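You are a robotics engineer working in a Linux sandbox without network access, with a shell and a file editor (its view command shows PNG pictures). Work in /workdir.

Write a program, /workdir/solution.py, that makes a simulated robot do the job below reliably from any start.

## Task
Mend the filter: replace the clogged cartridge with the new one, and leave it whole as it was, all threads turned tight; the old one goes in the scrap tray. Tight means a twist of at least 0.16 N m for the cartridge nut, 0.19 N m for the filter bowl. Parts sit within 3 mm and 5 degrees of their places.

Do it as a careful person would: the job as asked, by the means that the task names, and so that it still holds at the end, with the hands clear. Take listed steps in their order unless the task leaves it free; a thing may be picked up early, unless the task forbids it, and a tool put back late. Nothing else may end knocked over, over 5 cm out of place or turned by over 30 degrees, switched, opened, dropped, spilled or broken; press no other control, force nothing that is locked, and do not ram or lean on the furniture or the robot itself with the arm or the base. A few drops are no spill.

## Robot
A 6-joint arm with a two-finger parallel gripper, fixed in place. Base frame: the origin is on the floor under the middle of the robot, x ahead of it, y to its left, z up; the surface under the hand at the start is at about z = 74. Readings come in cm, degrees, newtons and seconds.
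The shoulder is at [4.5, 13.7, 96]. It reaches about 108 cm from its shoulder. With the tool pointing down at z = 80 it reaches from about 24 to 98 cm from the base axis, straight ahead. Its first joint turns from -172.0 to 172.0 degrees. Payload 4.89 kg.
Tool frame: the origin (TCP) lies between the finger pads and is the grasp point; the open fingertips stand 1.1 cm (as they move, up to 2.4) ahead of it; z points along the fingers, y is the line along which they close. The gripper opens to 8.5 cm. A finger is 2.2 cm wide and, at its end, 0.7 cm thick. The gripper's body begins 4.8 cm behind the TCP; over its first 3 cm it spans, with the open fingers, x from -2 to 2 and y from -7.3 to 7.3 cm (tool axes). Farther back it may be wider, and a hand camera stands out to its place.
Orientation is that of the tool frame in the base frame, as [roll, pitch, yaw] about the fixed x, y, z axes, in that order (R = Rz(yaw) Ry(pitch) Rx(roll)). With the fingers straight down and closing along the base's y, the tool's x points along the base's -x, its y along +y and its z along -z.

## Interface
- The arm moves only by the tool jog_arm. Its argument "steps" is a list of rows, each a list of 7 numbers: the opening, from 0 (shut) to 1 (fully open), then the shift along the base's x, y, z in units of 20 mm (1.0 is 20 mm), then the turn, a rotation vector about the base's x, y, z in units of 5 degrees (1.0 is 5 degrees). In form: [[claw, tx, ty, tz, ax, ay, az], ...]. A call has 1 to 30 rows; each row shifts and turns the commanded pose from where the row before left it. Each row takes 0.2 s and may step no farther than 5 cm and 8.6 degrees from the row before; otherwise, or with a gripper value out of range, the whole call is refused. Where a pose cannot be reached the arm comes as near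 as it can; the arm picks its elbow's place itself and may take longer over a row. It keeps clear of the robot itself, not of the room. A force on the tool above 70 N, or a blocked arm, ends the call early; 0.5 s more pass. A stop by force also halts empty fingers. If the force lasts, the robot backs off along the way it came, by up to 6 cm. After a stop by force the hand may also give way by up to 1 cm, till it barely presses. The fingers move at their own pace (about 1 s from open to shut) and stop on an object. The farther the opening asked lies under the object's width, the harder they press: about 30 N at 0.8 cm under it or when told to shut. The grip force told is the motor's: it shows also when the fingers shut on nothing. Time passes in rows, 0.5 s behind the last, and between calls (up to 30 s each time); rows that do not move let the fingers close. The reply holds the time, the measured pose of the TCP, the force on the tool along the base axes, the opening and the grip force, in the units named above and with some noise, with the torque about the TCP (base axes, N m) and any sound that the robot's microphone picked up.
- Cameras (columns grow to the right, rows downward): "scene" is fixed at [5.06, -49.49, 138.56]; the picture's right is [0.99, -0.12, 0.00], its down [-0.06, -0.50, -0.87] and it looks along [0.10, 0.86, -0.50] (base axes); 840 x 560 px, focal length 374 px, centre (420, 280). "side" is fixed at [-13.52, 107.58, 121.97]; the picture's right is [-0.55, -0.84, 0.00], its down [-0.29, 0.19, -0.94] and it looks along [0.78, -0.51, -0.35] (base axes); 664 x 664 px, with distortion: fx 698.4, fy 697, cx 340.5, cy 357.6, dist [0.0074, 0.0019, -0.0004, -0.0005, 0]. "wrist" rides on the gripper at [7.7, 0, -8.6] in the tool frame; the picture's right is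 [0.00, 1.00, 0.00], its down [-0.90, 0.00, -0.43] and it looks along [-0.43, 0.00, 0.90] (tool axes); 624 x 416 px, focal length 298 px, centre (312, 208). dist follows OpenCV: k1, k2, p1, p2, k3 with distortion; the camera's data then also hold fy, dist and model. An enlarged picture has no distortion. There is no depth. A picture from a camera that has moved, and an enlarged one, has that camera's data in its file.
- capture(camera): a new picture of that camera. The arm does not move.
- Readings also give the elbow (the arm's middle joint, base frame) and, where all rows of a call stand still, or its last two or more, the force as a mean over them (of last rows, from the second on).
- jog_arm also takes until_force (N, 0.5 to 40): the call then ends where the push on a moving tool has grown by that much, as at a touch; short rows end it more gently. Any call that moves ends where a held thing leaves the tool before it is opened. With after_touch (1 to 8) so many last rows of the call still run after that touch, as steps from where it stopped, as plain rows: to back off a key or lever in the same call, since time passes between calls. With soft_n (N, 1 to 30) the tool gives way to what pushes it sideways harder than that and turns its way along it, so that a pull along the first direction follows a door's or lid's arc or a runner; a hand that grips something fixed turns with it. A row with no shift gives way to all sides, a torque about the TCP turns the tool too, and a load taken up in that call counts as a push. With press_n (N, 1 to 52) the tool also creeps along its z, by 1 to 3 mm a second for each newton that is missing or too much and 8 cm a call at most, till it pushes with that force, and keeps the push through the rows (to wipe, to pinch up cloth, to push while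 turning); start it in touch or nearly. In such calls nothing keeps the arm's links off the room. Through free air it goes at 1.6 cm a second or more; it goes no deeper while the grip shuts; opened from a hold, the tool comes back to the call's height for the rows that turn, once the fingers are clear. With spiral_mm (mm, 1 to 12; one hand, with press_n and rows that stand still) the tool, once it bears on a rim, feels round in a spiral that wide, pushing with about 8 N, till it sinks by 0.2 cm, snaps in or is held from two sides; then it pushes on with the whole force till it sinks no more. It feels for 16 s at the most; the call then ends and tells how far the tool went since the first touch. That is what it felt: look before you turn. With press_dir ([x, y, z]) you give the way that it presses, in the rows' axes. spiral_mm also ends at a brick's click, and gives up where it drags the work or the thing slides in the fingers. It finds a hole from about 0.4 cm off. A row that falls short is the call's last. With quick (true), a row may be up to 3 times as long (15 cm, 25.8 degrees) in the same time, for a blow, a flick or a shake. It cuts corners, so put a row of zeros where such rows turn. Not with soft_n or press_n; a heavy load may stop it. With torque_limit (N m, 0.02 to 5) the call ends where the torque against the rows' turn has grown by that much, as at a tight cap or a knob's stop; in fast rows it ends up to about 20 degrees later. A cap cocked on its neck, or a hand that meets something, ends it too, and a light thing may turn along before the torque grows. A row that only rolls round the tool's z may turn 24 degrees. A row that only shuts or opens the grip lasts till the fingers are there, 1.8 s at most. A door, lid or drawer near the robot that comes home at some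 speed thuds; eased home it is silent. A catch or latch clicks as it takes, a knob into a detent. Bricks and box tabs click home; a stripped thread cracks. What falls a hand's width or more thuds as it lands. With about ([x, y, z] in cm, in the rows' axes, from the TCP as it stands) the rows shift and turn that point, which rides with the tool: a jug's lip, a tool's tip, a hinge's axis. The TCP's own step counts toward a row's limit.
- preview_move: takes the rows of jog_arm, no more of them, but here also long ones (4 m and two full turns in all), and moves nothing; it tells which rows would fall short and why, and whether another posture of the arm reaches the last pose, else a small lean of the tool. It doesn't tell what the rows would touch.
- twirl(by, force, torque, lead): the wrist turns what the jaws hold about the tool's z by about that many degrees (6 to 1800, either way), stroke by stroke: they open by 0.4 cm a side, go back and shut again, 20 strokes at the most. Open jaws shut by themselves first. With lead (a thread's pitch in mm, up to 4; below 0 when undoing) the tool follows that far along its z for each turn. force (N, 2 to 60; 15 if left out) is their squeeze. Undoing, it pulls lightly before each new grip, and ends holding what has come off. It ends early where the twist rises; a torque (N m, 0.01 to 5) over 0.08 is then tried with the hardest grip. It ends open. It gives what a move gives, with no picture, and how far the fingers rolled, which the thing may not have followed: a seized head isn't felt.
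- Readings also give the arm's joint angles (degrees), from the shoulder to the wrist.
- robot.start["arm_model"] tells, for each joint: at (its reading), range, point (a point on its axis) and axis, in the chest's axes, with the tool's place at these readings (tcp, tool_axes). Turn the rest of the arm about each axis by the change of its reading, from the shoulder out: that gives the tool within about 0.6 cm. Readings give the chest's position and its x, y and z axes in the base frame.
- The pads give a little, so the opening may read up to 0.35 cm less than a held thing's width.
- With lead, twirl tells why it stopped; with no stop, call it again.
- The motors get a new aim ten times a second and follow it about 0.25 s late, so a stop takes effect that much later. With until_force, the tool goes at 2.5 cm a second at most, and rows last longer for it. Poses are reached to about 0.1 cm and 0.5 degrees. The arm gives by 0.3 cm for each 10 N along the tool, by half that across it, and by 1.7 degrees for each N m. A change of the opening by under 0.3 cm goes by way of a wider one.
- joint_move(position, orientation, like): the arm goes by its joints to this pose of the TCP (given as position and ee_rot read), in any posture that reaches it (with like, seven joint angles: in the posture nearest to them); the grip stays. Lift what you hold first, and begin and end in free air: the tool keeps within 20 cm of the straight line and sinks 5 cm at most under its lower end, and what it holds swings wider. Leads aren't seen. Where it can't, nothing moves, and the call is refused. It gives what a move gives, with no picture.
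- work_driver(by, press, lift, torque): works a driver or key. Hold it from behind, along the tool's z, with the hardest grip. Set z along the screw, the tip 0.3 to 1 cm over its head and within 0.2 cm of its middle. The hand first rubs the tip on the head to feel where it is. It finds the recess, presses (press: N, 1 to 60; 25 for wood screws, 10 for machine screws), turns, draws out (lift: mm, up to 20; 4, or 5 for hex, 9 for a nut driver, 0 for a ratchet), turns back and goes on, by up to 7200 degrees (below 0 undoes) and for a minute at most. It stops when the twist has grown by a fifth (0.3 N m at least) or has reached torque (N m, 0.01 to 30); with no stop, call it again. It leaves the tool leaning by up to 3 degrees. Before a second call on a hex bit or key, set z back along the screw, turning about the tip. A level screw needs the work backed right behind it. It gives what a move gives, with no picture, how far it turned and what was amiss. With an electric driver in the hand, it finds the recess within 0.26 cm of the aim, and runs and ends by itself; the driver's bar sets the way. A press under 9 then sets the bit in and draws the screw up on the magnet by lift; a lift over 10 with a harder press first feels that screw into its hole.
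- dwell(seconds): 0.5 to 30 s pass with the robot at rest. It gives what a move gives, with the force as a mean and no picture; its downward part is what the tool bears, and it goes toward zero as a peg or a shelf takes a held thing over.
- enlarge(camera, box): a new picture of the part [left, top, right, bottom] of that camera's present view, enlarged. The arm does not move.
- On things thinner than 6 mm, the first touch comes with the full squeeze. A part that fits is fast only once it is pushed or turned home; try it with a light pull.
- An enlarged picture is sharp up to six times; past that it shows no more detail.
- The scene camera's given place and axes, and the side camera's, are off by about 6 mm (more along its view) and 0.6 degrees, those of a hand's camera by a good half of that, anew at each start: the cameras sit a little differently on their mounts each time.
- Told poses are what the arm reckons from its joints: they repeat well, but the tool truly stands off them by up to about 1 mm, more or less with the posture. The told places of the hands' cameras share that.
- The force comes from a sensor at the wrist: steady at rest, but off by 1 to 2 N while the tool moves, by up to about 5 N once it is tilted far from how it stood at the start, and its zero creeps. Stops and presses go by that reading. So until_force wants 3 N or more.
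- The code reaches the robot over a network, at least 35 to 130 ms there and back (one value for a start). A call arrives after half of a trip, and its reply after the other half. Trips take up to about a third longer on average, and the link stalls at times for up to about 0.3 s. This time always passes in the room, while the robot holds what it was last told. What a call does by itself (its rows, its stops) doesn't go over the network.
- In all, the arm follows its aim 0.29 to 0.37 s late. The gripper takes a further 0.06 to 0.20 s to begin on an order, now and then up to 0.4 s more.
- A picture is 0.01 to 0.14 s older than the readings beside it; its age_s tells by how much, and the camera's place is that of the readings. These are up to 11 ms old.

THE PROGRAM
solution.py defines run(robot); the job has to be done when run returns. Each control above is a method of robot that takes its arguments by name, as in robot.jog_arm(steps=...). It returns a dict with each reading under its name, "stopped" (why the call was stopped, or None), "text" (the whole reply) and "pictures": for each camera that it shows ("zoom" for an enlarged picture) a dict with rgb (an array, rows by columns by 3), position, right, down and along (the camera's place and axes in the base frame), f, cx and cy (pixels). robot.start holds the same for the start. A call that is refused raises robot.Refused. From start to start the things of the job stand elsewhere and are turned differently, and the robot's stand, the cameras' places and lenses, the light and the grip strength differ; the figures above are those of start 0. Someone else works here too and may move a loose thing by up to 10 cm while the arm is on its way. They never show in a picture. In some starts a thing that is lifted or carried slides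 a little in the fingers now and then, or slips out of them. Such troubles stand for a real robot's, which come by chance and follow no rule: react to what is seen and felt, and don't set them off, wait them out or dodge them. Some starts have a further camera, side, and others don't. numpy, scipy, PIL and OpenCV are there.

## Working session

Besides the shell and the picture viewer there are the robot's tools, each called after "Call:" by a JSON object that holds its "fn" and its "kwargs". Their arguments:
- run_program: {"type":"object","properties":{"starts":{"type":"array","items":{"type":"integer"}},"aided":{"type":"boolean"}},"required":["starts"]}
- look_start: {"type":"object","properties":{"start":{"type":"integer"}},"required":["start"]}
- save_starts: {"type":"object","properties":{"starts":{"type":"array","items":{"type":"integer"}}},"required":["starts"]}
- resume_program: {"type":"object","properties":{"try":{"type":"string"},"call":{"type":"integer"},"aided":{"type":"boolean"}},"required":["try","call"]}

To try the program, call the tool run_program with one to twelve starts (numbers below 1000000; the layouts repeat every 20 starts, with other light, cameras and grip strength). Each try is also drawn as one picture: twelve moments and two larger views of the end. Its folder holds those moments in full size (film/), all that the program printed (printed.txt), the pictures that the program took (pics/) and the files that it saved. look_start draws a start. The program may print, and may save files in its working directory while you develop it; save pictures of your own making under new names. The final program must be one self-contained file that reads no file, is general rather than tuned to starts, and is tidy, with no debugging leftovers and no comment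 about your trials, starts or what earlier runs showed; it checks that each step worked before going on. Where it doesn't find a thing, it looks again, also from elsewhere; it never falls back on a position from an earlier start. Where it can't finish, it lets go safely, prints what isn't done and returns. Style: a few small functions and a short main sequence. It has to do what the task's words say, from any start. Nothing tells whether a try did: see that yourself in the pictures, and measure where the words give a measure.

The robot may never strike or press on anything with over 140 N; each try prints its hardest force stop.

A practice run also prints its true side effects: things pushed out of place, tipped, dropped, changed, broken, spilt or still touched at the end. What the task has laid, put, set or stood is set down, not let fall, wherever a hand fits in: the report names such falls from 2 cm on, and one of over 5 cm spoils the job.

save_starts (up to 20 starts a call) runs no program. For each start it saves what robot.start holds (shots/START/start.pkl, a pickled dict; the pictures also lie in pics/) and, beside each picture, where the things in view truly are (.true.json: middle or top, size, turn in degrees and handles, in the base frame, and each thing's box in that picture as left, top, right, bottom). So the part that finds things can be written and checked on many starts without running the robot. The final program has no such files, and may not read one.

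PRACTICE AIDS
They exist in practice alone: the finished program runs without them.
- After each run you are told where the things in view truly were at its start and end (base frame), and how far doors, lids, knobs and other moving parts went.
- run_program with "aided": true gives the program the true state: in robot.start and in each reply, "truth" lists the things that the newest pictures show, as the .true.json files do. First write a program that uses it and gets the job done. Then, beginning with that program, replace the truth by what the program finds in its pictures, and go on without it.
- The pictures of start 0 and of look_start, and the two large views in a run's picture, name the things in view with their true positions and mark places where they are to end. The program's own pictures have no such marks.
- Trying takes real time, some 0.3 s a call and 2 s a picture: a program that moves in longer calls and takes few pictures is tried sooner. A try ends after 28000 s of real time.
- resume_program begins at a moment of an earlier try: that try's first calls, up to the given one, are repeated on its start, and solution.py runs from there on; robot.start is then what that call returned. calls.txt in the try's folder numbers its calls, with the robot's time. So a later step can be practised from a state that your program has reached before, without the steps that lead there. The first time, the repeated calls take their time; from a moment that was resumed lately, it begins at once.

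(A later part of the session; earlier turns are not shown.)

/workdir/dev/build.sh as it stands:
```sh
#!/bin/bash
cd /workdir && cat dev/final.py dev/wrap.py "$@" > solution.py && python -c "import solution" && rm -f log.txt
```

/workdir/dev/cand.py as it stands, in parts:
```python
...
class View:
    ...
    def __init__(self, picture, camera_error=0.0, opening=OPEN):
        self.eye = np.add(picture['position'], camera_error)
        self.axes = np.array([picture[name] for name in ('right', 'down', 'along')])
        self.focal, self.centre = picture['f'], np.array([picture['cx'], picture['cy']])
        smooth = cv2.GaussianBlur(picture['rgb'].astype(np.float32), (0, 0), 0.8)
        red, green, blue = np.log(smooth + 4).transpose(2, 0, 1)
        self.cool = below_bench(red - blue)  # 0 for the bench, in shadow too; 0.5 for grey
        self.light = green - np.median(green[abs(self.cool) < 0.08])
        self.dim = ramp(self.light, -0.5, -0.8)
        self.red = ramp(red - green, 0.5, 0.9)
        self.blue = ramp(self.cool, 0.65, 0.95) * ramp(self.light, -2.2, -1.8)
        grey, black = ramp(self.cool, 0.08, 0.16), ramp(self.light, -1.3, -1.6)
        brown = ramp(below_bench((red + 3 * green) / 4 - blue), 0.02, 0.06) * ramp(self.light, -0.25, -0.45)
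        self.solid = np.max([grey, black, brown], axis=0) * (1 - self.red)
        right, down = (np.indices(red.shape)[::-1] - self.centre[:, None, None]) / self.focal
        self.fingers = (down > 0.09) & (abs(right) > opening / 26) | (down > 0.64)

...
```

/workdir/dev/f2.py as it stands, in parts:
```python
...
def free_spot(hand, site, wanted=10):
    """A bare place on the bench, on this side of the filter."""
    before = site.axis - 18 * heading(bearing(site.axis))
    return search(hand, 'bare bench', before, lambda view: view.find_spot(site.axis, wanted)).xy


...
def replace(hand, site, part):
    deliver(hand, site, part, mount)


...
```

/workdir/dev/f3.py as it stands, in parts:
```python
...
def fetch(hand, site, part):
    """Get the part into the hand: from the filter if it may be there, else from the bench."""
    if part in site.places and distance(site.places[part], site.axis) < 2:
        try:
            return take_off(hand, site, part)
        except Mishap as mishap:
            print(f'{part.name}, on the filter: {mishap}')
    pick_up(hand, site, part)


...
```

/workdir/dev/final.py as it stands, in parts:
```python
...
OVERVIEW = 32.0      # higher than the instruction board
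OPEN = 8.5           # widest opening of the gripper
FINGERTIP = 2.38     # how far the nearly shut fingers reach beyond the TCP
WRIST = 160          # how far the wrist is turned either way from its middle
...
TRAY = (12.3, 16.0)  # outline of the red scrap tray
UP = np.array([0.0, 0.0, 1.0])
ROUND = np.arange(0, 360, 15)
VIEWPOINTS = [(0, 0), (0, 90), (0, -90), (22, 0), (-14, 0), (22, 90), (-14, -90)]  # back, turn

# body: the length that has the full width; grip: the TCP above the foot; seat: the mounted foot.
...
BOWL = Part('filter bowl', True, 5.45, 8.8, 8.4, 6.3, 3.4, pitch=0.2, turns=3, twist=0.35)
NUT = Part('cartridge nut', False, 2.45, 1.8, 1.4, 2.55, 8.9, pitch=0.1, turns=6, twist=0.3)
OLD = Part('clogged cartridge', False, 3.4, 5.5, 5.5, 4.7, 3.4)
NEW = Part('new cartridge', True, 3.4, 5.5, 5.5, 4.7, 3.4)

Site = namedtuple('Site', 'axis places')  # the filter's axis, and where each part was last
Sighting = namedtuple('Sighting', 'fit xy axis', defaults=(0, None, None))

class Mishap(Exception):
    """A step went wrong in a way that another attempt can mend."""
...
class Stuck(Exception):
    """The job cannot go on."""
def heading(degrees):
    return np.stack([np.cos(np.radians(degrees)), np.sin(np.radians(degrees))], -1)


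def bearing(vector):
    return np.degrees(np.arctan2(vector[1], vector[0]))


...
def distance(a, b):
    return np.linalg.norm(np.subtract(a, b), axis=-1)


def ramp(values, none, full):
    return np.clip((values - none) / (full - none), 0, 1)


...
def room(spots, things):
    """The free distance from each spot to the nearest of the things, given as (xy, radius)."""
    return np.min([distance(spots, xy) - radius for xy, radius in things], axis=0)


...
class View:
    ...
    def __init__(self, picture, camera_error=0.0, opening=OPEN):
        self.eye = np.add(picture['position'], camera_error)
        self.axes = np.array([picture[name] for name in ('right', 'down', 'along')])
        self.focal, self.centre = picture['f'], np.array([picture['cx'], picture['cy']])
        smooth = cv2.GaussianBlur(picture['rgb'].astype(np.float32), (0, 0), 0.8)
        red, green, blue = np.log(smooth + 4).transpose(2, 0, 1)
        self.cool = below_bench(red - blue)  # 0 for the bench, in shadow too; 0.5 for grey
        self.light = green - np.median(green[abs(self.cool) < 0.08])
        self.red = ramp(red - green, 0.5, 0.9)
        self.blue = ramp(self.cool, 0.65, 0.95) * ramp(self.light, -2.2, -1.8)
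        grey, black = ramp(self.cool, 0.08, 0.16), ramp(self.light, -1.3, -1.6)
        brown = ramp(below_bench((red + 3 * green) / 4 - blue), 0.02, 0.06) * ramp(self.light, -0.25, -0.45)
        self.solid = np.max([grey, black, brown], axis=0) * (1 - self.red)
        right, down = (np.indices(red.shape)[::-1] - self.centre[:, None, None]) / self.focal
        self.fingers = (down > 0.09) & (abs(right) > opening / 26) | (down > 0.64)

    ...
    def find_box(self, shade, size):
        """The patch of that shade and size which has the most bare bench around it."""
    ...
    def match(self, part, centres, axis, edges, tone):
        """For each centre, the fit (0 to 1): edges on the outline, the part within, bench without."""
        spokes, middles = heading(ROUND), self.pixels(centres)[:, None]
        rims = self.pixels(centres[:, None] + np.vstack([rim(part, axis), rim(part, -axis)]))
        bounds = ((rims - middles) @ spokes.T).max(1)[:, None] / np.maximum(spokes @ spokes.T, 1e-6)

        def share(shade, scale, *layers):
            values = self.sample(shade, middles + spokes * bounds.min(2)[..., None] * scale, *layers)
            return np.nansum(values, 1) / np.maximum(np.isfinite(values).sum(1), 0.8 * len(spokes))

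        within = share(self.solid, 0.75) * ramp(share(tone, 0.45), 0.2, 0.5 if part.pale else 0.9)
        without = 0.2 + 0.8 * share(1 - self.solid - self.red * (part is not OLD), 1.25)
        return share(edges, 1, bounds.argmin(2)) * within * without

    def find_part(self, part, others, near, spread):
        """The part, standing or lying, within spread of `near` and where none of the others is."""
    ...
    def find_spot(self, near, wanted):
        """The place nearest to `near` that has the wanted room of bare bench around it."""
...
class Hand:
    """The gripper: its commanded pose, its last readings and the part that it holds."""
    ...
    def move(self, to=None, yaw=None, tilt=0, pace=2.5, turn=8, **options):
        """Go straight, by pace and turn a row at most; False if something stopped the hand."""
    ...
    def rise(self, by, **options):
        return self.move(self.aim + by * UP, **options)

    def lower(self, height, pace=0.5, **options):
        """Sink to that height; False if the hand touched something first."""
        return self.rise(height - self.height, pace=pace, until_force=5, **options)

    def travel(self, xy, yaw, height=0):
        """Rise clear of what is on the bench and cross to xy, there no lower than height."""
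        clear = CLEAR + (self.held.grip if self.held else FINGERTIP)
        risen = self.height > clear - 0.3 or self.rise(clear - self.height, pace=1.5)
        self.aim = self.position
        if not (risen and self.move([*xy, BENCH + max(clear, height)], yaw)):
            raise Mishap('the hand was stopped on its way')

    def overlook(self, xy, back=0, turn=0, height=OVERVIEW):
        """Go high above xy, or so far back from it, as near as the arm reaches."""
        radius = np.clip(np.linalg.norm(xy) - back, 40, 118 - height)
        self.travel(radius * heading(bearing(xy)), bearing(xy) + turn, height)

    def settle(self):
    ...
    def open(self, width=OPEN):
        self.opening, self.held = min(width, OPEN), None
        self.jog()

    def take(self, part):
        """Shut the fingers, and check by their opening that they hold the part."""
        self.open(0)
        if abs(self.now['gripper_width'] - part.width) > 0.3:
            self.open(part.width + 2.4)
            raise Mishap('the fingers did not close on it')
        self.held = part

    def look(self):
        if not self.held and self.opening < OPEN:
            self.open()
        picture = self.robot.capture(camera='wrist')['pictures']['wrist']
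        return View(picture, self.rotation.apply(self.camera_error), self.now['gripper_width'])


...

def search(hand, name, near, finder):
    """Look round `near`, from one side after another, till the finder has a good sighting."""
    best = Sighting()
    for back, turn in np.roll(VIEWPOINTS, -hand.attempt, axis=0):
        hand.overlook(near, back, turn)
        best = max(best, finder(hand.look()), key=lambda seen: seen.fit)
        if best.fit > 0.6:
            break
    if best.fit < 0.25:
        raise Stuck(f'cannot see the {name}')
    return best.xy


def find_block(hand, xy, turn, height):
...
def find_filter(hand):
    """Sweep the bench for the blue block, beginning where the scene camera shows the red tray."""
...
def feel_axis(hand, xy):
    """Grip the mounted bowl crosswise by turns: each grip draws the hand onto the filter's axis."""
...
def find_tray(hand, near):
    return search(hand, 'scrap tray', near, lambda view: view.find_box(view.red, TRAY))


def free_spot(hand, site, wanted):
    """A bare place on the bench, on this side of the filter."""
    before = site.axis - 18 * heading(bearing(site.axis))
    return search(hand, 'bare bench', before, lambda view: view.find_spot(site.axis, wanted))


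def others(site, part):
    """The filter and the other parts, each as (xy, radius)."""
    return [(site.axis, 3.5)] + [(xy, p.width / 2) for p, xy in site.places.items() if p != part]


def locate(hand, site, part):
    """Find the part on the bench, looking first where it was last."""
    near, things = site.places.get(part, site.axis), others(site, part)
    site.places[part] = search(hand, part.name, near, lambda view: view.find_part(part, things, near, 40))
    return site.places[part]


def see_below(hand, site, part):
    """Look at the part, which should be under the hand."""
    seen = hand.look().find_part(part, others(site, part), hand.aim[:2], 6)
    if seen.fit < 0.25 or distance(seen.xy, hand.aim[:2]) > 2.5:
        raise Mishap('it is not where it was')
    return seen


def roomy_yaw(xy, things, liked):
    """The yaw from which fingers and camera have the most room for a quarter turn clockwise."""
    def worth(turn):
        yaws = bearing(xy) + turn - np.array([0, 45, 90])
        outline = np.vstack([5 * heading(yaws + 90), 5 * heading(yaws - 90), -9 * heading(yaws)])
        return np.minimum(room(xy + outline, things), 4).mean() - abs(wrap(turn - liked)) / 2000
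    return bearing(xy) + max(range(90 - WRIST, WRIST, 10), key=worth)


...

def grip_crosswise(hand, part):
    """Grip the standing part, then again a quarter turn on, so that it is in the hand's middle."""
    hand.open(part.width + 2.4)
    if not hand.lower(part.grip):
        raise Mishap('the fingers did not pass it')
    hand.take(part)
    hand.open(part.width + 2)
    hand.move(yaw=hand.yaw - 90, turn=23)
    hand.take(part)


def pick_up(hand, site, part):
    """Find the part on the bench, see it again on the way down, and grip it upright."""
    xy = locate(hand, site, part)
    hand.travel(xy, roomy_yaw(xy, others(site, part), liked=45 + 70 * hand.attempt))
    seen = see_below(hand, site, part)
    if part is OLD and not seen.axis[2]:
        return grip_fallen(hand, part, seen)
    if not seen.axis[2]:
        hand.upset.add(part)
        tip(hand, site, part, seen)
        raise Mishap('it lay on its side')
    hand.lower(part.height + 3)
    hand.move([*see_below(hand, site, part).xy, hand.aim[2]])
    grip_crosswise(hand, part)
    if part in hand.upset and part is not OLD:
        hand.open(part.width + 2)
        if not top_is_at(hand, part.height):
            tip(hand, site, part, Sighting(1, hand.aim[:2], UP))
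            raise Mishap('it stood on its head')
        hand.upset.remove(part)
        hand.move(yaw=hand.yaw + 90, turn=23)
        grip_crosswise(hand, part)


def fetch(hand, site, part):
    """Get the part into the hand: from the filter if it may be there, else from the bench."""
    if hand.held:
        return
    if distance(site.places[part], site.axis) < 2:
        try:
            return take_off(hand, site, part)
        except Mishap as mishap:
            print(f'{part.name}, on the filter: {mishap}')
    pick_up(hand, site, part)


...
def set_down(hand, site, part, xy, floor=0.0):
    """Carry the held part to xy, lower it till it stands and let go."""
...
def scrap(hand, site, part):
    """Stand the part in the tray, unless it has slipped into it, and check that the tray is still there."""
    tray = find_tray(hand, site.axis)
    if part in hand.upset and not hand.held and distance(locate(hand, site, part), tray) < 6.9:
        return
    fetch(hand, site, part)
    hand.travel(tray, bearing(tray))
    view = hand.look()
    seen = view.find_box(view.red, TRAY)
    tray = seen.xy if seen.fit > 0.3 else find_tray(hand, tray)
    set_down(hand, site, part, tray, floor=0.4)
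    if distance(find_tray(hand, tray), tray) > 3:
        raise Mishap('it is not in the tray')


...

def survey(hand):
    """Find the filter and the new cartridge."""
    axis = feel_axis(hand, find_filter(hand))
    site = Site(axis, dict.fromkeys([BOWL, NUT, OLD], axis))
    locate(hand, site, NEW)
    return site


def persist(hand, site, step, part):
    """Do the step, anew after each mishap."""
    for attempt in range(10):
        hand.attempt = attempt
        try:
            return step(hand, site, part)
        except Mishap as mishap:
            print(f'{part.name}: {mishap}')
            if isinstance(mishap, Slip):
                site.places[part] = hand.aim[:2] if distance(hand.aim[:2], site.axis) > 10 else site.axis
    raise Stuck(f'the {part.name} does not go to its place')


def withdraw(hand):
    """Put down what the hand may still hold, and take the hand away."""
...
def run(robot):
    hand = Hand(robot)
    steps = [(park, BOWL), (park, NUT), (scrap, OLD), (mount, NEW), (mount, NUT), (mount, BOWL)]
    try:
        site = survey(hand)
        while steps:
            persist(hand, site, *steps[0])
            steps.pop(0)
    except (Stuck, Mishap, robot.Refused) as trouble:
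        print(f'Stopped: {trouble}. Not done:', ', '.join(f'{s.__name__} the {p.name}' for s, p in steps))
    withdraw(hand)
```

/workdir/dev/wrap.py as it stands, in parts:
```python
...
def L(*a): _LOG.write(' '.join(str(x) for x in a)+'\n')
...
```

View /workdir/m.png

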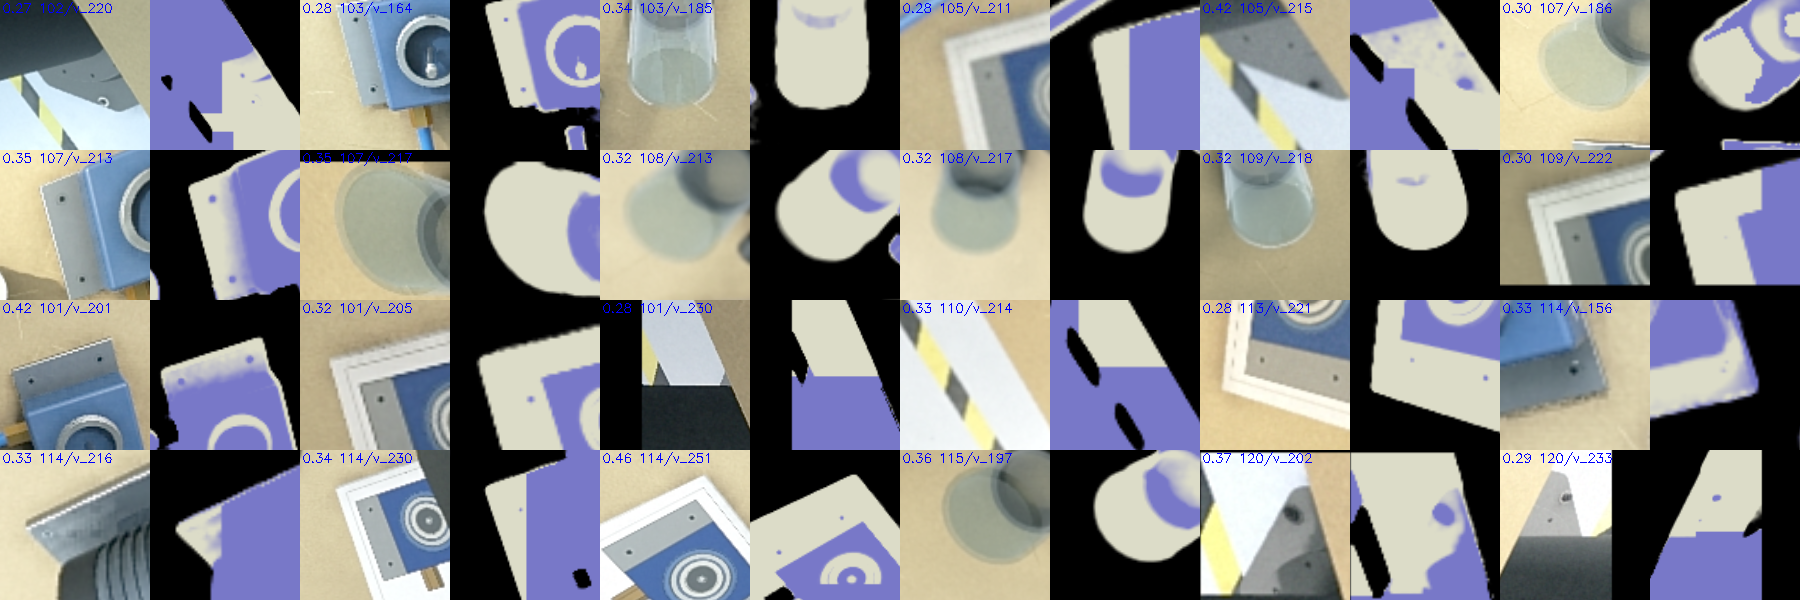

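```bash
cd /workdir/dev; python - <<'EOF'
s=open('final.py').read()
def rep(a,b,c=1):
    global s
    assert s.count(a)==c,(a,s.count(a))
    s=s.replace(a,b)
def func(name,new):
    global s
    a=s.index('def '+name+'('); b=s.index('\n\n\n',a)
    s=s[:a]+new.strip('\n')+s[b:]
rep("        within = share(self.solid, 0.75) * ramp(share(tone, 0.45), 0.2, 0.5 if part.pale else 0.9)\n",
"""        if part.pale:  # its flank may be in deep shade
            within = share(np.maximum(self.solid, self.dim), 0.75) * ramp(share(tone, 0.65), 0.1, 0.3)
        else:
            within = share(self.solid, 0.75) * ramp(share(tone, 0.45), 0.2, 0.9)
""")
rep("        self.red = ramp(red - green, 0.5, 0.9)\n","        self.dim = ramp(self.light, -0.5, -0.8)\n        self.red = ramp(red - green, 0.5, 0.9)\n")
rep("OPEN = 8.5  ","REACH = 96.5         # how far out the hand gets with its fingers down\nOPEN = 8.5  ")
rep("UP = np.array([0.0, 0.0, 1.0])\n","FAINT, SURE = 0.25, 0.6  # fits of a sighting: worth a closer look, and beyond doubt\nUP = np.array([0.0, 0.0, 1.0])\n")
rep("VIEWPOINTS = [(0, 0), (0, 90), (0, -90), (22, 0), (-14, 0), (22, 90), (-14, -90)]  # back, turn\n",
"""VIEWPOINTS = [(0, 0, 0), (0, 0, 90), (0, 0, -90), (0, -15, 0), (20, 0, 0), (0, 15, 0), (-14, 0, 0),
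              (20, -20, 90), (20, 20, -90)]  # back, swing about the base, turn of the wrist
""")
rep("Site = namedtuple('Site', 'axis places')  # the filter's axis, and where each part was last\n",
"""# The filter's axis, the place where each part was last, and places where a sighting proved wrong.
Site = namedtuple('Site', 'axis places blanks')
""")
rep("def travel(self, xy, yaw, height=0):","def travel(self, xy, yaw, height=0, **options):")
rep("BENCH + max(clear, height)], yaw)):","BENCH + max(clear, height)], yaw, **options)):")
rep('''    def overlook(self, xy, back=0, turn=0, height=OVERVIEW):
        """Go high above xy, or so far back from it, as near as the arm reaches."""
        radius = np.clip(np.linalg.norm(xy) - back, 40, 118 - height)
        self.travel(radius * heading(bearing(xy)), bearing(xy) + turn, height)
''','''    def overlook(self, xy, back=0, swing=0, turn=0, height=OVERVIEW):
        """Go high above xy, or to a viewpoint beside it, as near as the arm reaches."""
        radius, way = np.clip(np.linalg.norm(xy) - back, 40, 118 - height), bearing(xy) + swing
        self.travel(radius * heading(way), way + turn, height)
''')
func('search','''
def search(hand, name, near, finder):
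    """Look round `near`, from one side after another, till the finder has a good sighting."""
    best = Sighting()
    for viewpoint in np.roll(VIEWPOINTS, -hand.attempt, axis=0):
        hand.overlook(near, *viewpoint)
        best = max(best, finder(hand.look()), key=lambda seen: seen.fit)
        if best.fit > SURE:
            break
    if best.fit < FAINT:
        raise Mishap(f'cannot see the {name}')
    return best
''')
rep("lambda view: view.find_box(view.red, TRAY))\n","lambda view: view.find_box(view.red, TRAY)).xy\n")
rep("view.find_spot(site.axis, wanted))\n","view.find_spot(site.axis, wanted)).xy\n")
func('locate','''
def locate(hand, site, part):
    """Find the part, looking first where it was last; every other attempt passes over the blanks."""
    near = site.places.get(part, site.axis)
    things = others(site, part) + [(xy, 1) for xy in site.blanks if hand.attempt % 2]
    seen = search(hand, part.name, near, lambda view: view.find_part(part, things, near, 40))
    if seen.fit > SURE:
        site.places[part] = seen.xy
    return seen
''')
func('see_below','''
def see_below(hand, site, part, xy):
    """Look at the part, which should be at xy, under the hand."""
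    seen = hand.look().find_part(part, others(site, part), xy, 6)
    if seen.fit < FAINT or distance(seen.xy, hand.aim[:2]) > 2.5:
        site.blanks.append(xy)
        raise Mishap('it is not where it was seen')
    site.places[part] = seen.xy
    return seen
''')
func('roomy_yaw','''
def roomy_yaw(xy, things, rank):
    """A yaw from which fingers and camera have room for a quarter turn clockwise; rank 0 has most."""
    def worth(turn):
        yaws = bearing(xy) + turn - np.array([0, 45, 90])
        outline = np.vstack([6 * heading(yaws + 90), 6 * heading(yaws - 90), -9 * heading(yaws)])
        return np.minimum(room(xy + outline, things), 4).mean() - abs(turn - 45) / 2000
    turns = sorted(range(90 - WRIST, WRIST, 25), key=worth, reverse=True)
    return bearing(xy) + turns[rank % len(turns)]
''')
rep('''def grip_crosswise(''','''def draw_near(hand, part, seen):
    """Reach for a far part with the fingers swung outward, and draw it within reach."""
    near = (REACH - 5) * heading(bearing(seen.xy))
    hand.travel(near, bearing(near))
    hand.move([*seen.xy, hand.aim[2]], tilt=35, until_force=8)
    hand.lower(part.grip if seen.axis[2] else FINGERTIP, tilt=35)
    hand.take(part)
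    hand.move([*near, hand.aim[2] + 0.5], tilt=35, until_force=8)
    hand.lower(FINGERTIP, pace=0.12, tilt=35)
    hand.open()
    hand.rise(10, tilt=35)


def grip_crosswise(''')
rep('''    xy = locate(hand, site, part)
    hand.travel(xy, roomy_yaw(xy, others(site, part), liked=45 + 70 * hand.attempt))
    seen = see_below(hand, site, part)
''','''    seen = locate(hand, site, part)
    if seen.fit > 0.5 and np.linalg.norm(seen.xy) > REACH:
        draw_near(hand, part, seen)
        raise Mishap('it was out of reach')
    hand.travel(seen.xy, roomy_yaw(seen.xy, others(site, part), hand.attempt), until_force=8)
    seen = see_below(hand, site, part, seen.xy)
''')
rep("hand.move([*see_below(hand, site, part).xy, hand.aim[2]])","hand.move([*see_below(hand, site, part, seen.xy).xy, hand.aim[2]])")
rep("    if distance(site.places[part], site.axis) < 2:\n","    if part in site.places and distance(site.places[part], site.axis) < 2:\n")
rep("distance(locate(hand, site, part), tray) < 6.9","distance(locate(hand, site, part).xy, tray) < 6.9")
a=s.index('def survey('); b=s.index('def persist(')
s=s[:a]+s[b:]
rep("for attempt in range(10):","for attempt in range(14):")
rep("raise Stuck(f'the {part.name} does not go to its place')","raise Stuck(f'too many mishaps with the {part.name}')")
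rep("    steps = [(park, BOWL), (park, NUT), (scrap, OLD), (mount, NEW), (mount, NUT), (mount, BOWL)]\n",
"    steps = [(locate, NEW), (park, BOWL), (park, NUT), (scrap, OLD), (mount, NEW), (mount, NUT), (mount, BOWL)]\n")
rep("        site = survey(hand)\n","        axis = feel_axis(hand, find_filter(hand))\n        site = Site(axis, dict.fromkeys([BOWL, NUT, OLD], axis), [])\n")
open('final.py','w').write(s)
EOF
cat > farput.py <<'EOF'

import random as _random
def _run(robot):
    hand=Hand(robot); rnd=_random.Random(str(robot.start['pictures']['scene']['position']))
    axis=feel_axis(hand,find_filter(hand)); site=Site(axis,dict.fromkeys([BOWL,NUT,OLD],axis),[])
    part=rnd.choice([NEW,NEW,BOWL,NUT])
    if part is not NEW:
        persist(hand,site,locate,NEW); persist(hand,site,park,BOWL)
    if part is NUT: persist(hand,site,park,NUT)
    xy=locate(hand,site,part).xy; way=bearing(xy)
    if part is not NEW or np.linalg.norm(xy)<75: way=bearing(axis)-rnd.uniform(16,24)
    persist(hand,site,pick_up,part); set_down(hand,site,part,80*heading(way))
    to=rnd.uniform(97,105)*heading(way); L('HOOK to',part.name,to,np.linalg.norm(to))
    hand.open(); hand.move(tilt=35); hand.lower(part.grip,tilt=35); hand.take(part); hand.move([*to,hand.aim[2]+0.5],tilt=35,until_force=8); hand.lower(FINGERTIP,pace=0.12,tilt=35); hand.open(); hand.rise(10,tilt=35)
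    hand.move([*85*heading(way),hand.aim[2]+5]); site.places[part]=92*heading(way)
    persist(hand,site,pick_up,part); L('HOOK holding',hand.held); withdraw(hand)
EOF
./build.sh dev/farput.py
```

```text
(no output)
```

Call:
{"fn": "run_program", "kwargs": {"starts": [262,264,261,274,278,272], "aided": true}}

```text
start 262: the program ran to its end; ended at 439 s after 214 calls; force stops 0; side effects: none; picture: runs/029_start262/film.png
truly, at the start (base frame, cm): new cartridge middle [89.3, 33.8, 76.7], turned 28.0 degrees; cartridge nut middle [70.0, 41.7, 83.8], turned -45.0 degrees; filter bowl middle [70.0, 41.7, 81.8], turned -45.0 degrees; clogged cartridge middle [70.0, 41.7, 80.1], turned -45.0 degrees; scrap top [59.4, 62.2, 74.4], turned -42.0 degrees
truly, at the end (base frame, cm): new cartridge middle [89.3, 33.8, 76.7], turned 28.0 degrees; cartridge nut middle [90.3, 13.8, 74.9], turned -80.0 degrees; filter bowl middle [60.2, 32.4, 78.4], turned 0.0 degrees; clogged cartridge middle [70.0, 41.7, 80.1], turned -45.0 degrees; scrap top [59.4, 62.2, 74.4], turned -42.0 degrees
cartridge nut: it was out of reach

start 264: the program ran to its end; ended at 205 s after 93 calls; force stops 0; side effects: none; picture: runs/029_start264/film.png
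truly, at the start (base frame, cm): new cartridge middle [84.3, 40.1, 76.7], turned 127.0 degrees; cartridge nut middle [66.5, 45.3, 83.8], turned -45.0 degrees; filter bowl middle [66.5, 45.3, 81.8], turned -45.0 degrees; clogged cartridge middle [66.5, 45.3, 80.1], turned -45.0 degrees; scrap top [55.9, 65.8, 74.4], turned -42.0 degrees
truly, at the end (base frame, cm): new cartridge middle [78.3, 30.6, 76.7], turned 152.0 degrees; cartridge nut middle [66.5, 45.3, 83.8], turned -45.0 degrees; filter bowl middle [66.5, 45.3, 81.8], turned -45.0 degrees; clogged cartridge middle [66.5, 45.3, 80.1], turned -45.0 degrees; scrap top [55.9, 65.8, 74.4], turned -42.0 degrees
new cartridge: it was out of reach
new cartridge: it is not where it was seen

start 261: the program ran to its end; ended at 417 s after 209 calls; force stops 0; side effects: none; picture: runs/029_start261/film.png
truly, at the start (base frame, cm): new cartridge middle [79.4, 37.8, 76.7], turned 1.0 degrees; cartridge nut middle [62.9, 41.7, 83.8], turned -45.0 degrees; filter bowl middle [62.9, 41.7, 81.8], turned -45.0 degrees; clogged cartridge middle [62.9, 41.7, 80.1], turned -45.0 degrees; scrap top [52.3, 62.2, 74.4], turned -42.0 degrees
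truly, at the end (base frame, cm): new cartridge middle [79.4, 37.8, 76.7], turned 1.0 degrees; cartridge nut middle [87.6, 26.8, 74.9], turned -75.0 degrees; filter bowl middle [52.6, 32.6, 78.4], turned 2.0 degrees; clogged cartridge middle [62.9, 41.7, 80.1], turned -45.0 degrees; scrap top [52.3, 62.2, 74.4], turned -42.0 degrees
cartridge nut: it was out of reach

start 274: the program ran to its end; ended at 188 s after 86 calls; force stops 0; side effects: none; picture: runs/029_start274/film.png
truly, at the start (base frame, cm): new cartridge middle [82.9, 26.2, 76.7], turned -5.0 degrees; cartridge nut middle [70.0, 41.7, 83.8], turned -45.0 degrees; filter bowl middle [70.0, 41.7, 81.8], turned -45.0 degrees; clogged cartridge middle [70.0, 41.7, 80.1], turned -45.0 degrees; scrap top [59.4, 62.2, 74.4], turned -42.0 degrees; scrap tray middle [59.4, 62.2, 75.7], turned -42.0 degrees
truly, at the end (base frame, cm): new cartridge middle [86.8, 28.4, 76.7], turned 33.0 degrees; cartridge nut middle [70.0, 41.7, 83.8], turned -45.0 degrees; filter bowl middle [70.0, 41.7, 81.8], turned -45.0 degrees; clogged cartridge middle [70.0, 41.7, 80.1], turned -45.0 degrees; scrap top [59.4, 62.2, 74.4], turned -42.0 degrees
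new cartridge: it was out of reach

start 278: the program ran to its end; ended at 298 s after 146 calls; force stops 0; side effects: none; picture: runs/029_start278/film.png
truly, at the start (base frame, cm): new cartridge middle [71.1, 23.9, 76.7], turned -98.0 degrees; cartridge nut middle [59.4, 45.3, 83.8], turned -45.0 degrees; filter bowl middle [59.4, 45.3, 81.8], turned -45.0 degrees; clogged cartridge middle [59.4, 45.3, 80.1], turned -45.0 degrees; scrap top [48.8, 65.8, 74.4], turned -42.0 degrees
truly, at the end (base frame, cm): new cartridge middle [71.1, 23.9, 76.7], turned -98.0 degrees; cartridge nut middle [59.4, 45.3, 83.8], turned -45.0 degrees; filter bowl middle [87.1, 28.8, 78.4], turned -17.0 degrees; clogged cartridge middle [59.4, 45.3, 80.1], turned -45.0 degrees
filter bowl: the fingers did not close on it
filter bowl: it was out of reach

start 272: the program ran to its end; ended at 195 s after 86 calls; force stops 0; side effects: none; picture: runs/029_start272/film.png
truly, at the start (base frame, cm): new cartridge middle [55.5, 34.4, 76.7], turned -179.0 degrees; cartridge nut middle [70.0, 34.6, 83.8], turned -45.0 degrees; filter bowl middle [70.0, 34.6, 81.8], turned -45.0 degrees; clogged cartridge middle [70.0, 34.6, 80.1], turned -45.0 degrees; scrap top [59.4, 55.2, 74.4], turned -42.0 degrees
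truly, at the end (base frame, cm): new cartridge middle [91.1, 8.6, 76.7], turned -166.0 degrees; cartridge nut middle [70.0, 34.6, 83.8], turned -45.0 degrees; filter bowl middle [70.0, 34.6, 81.8], turned -45.0 degrees; clogged cartridge middle [70.0, 34.6, 80.1], turned -45.0 degrees; scrap top [59.4, 55.2, 74.4], turned -42.0 degrees
new cartridge: it was out of reach
```

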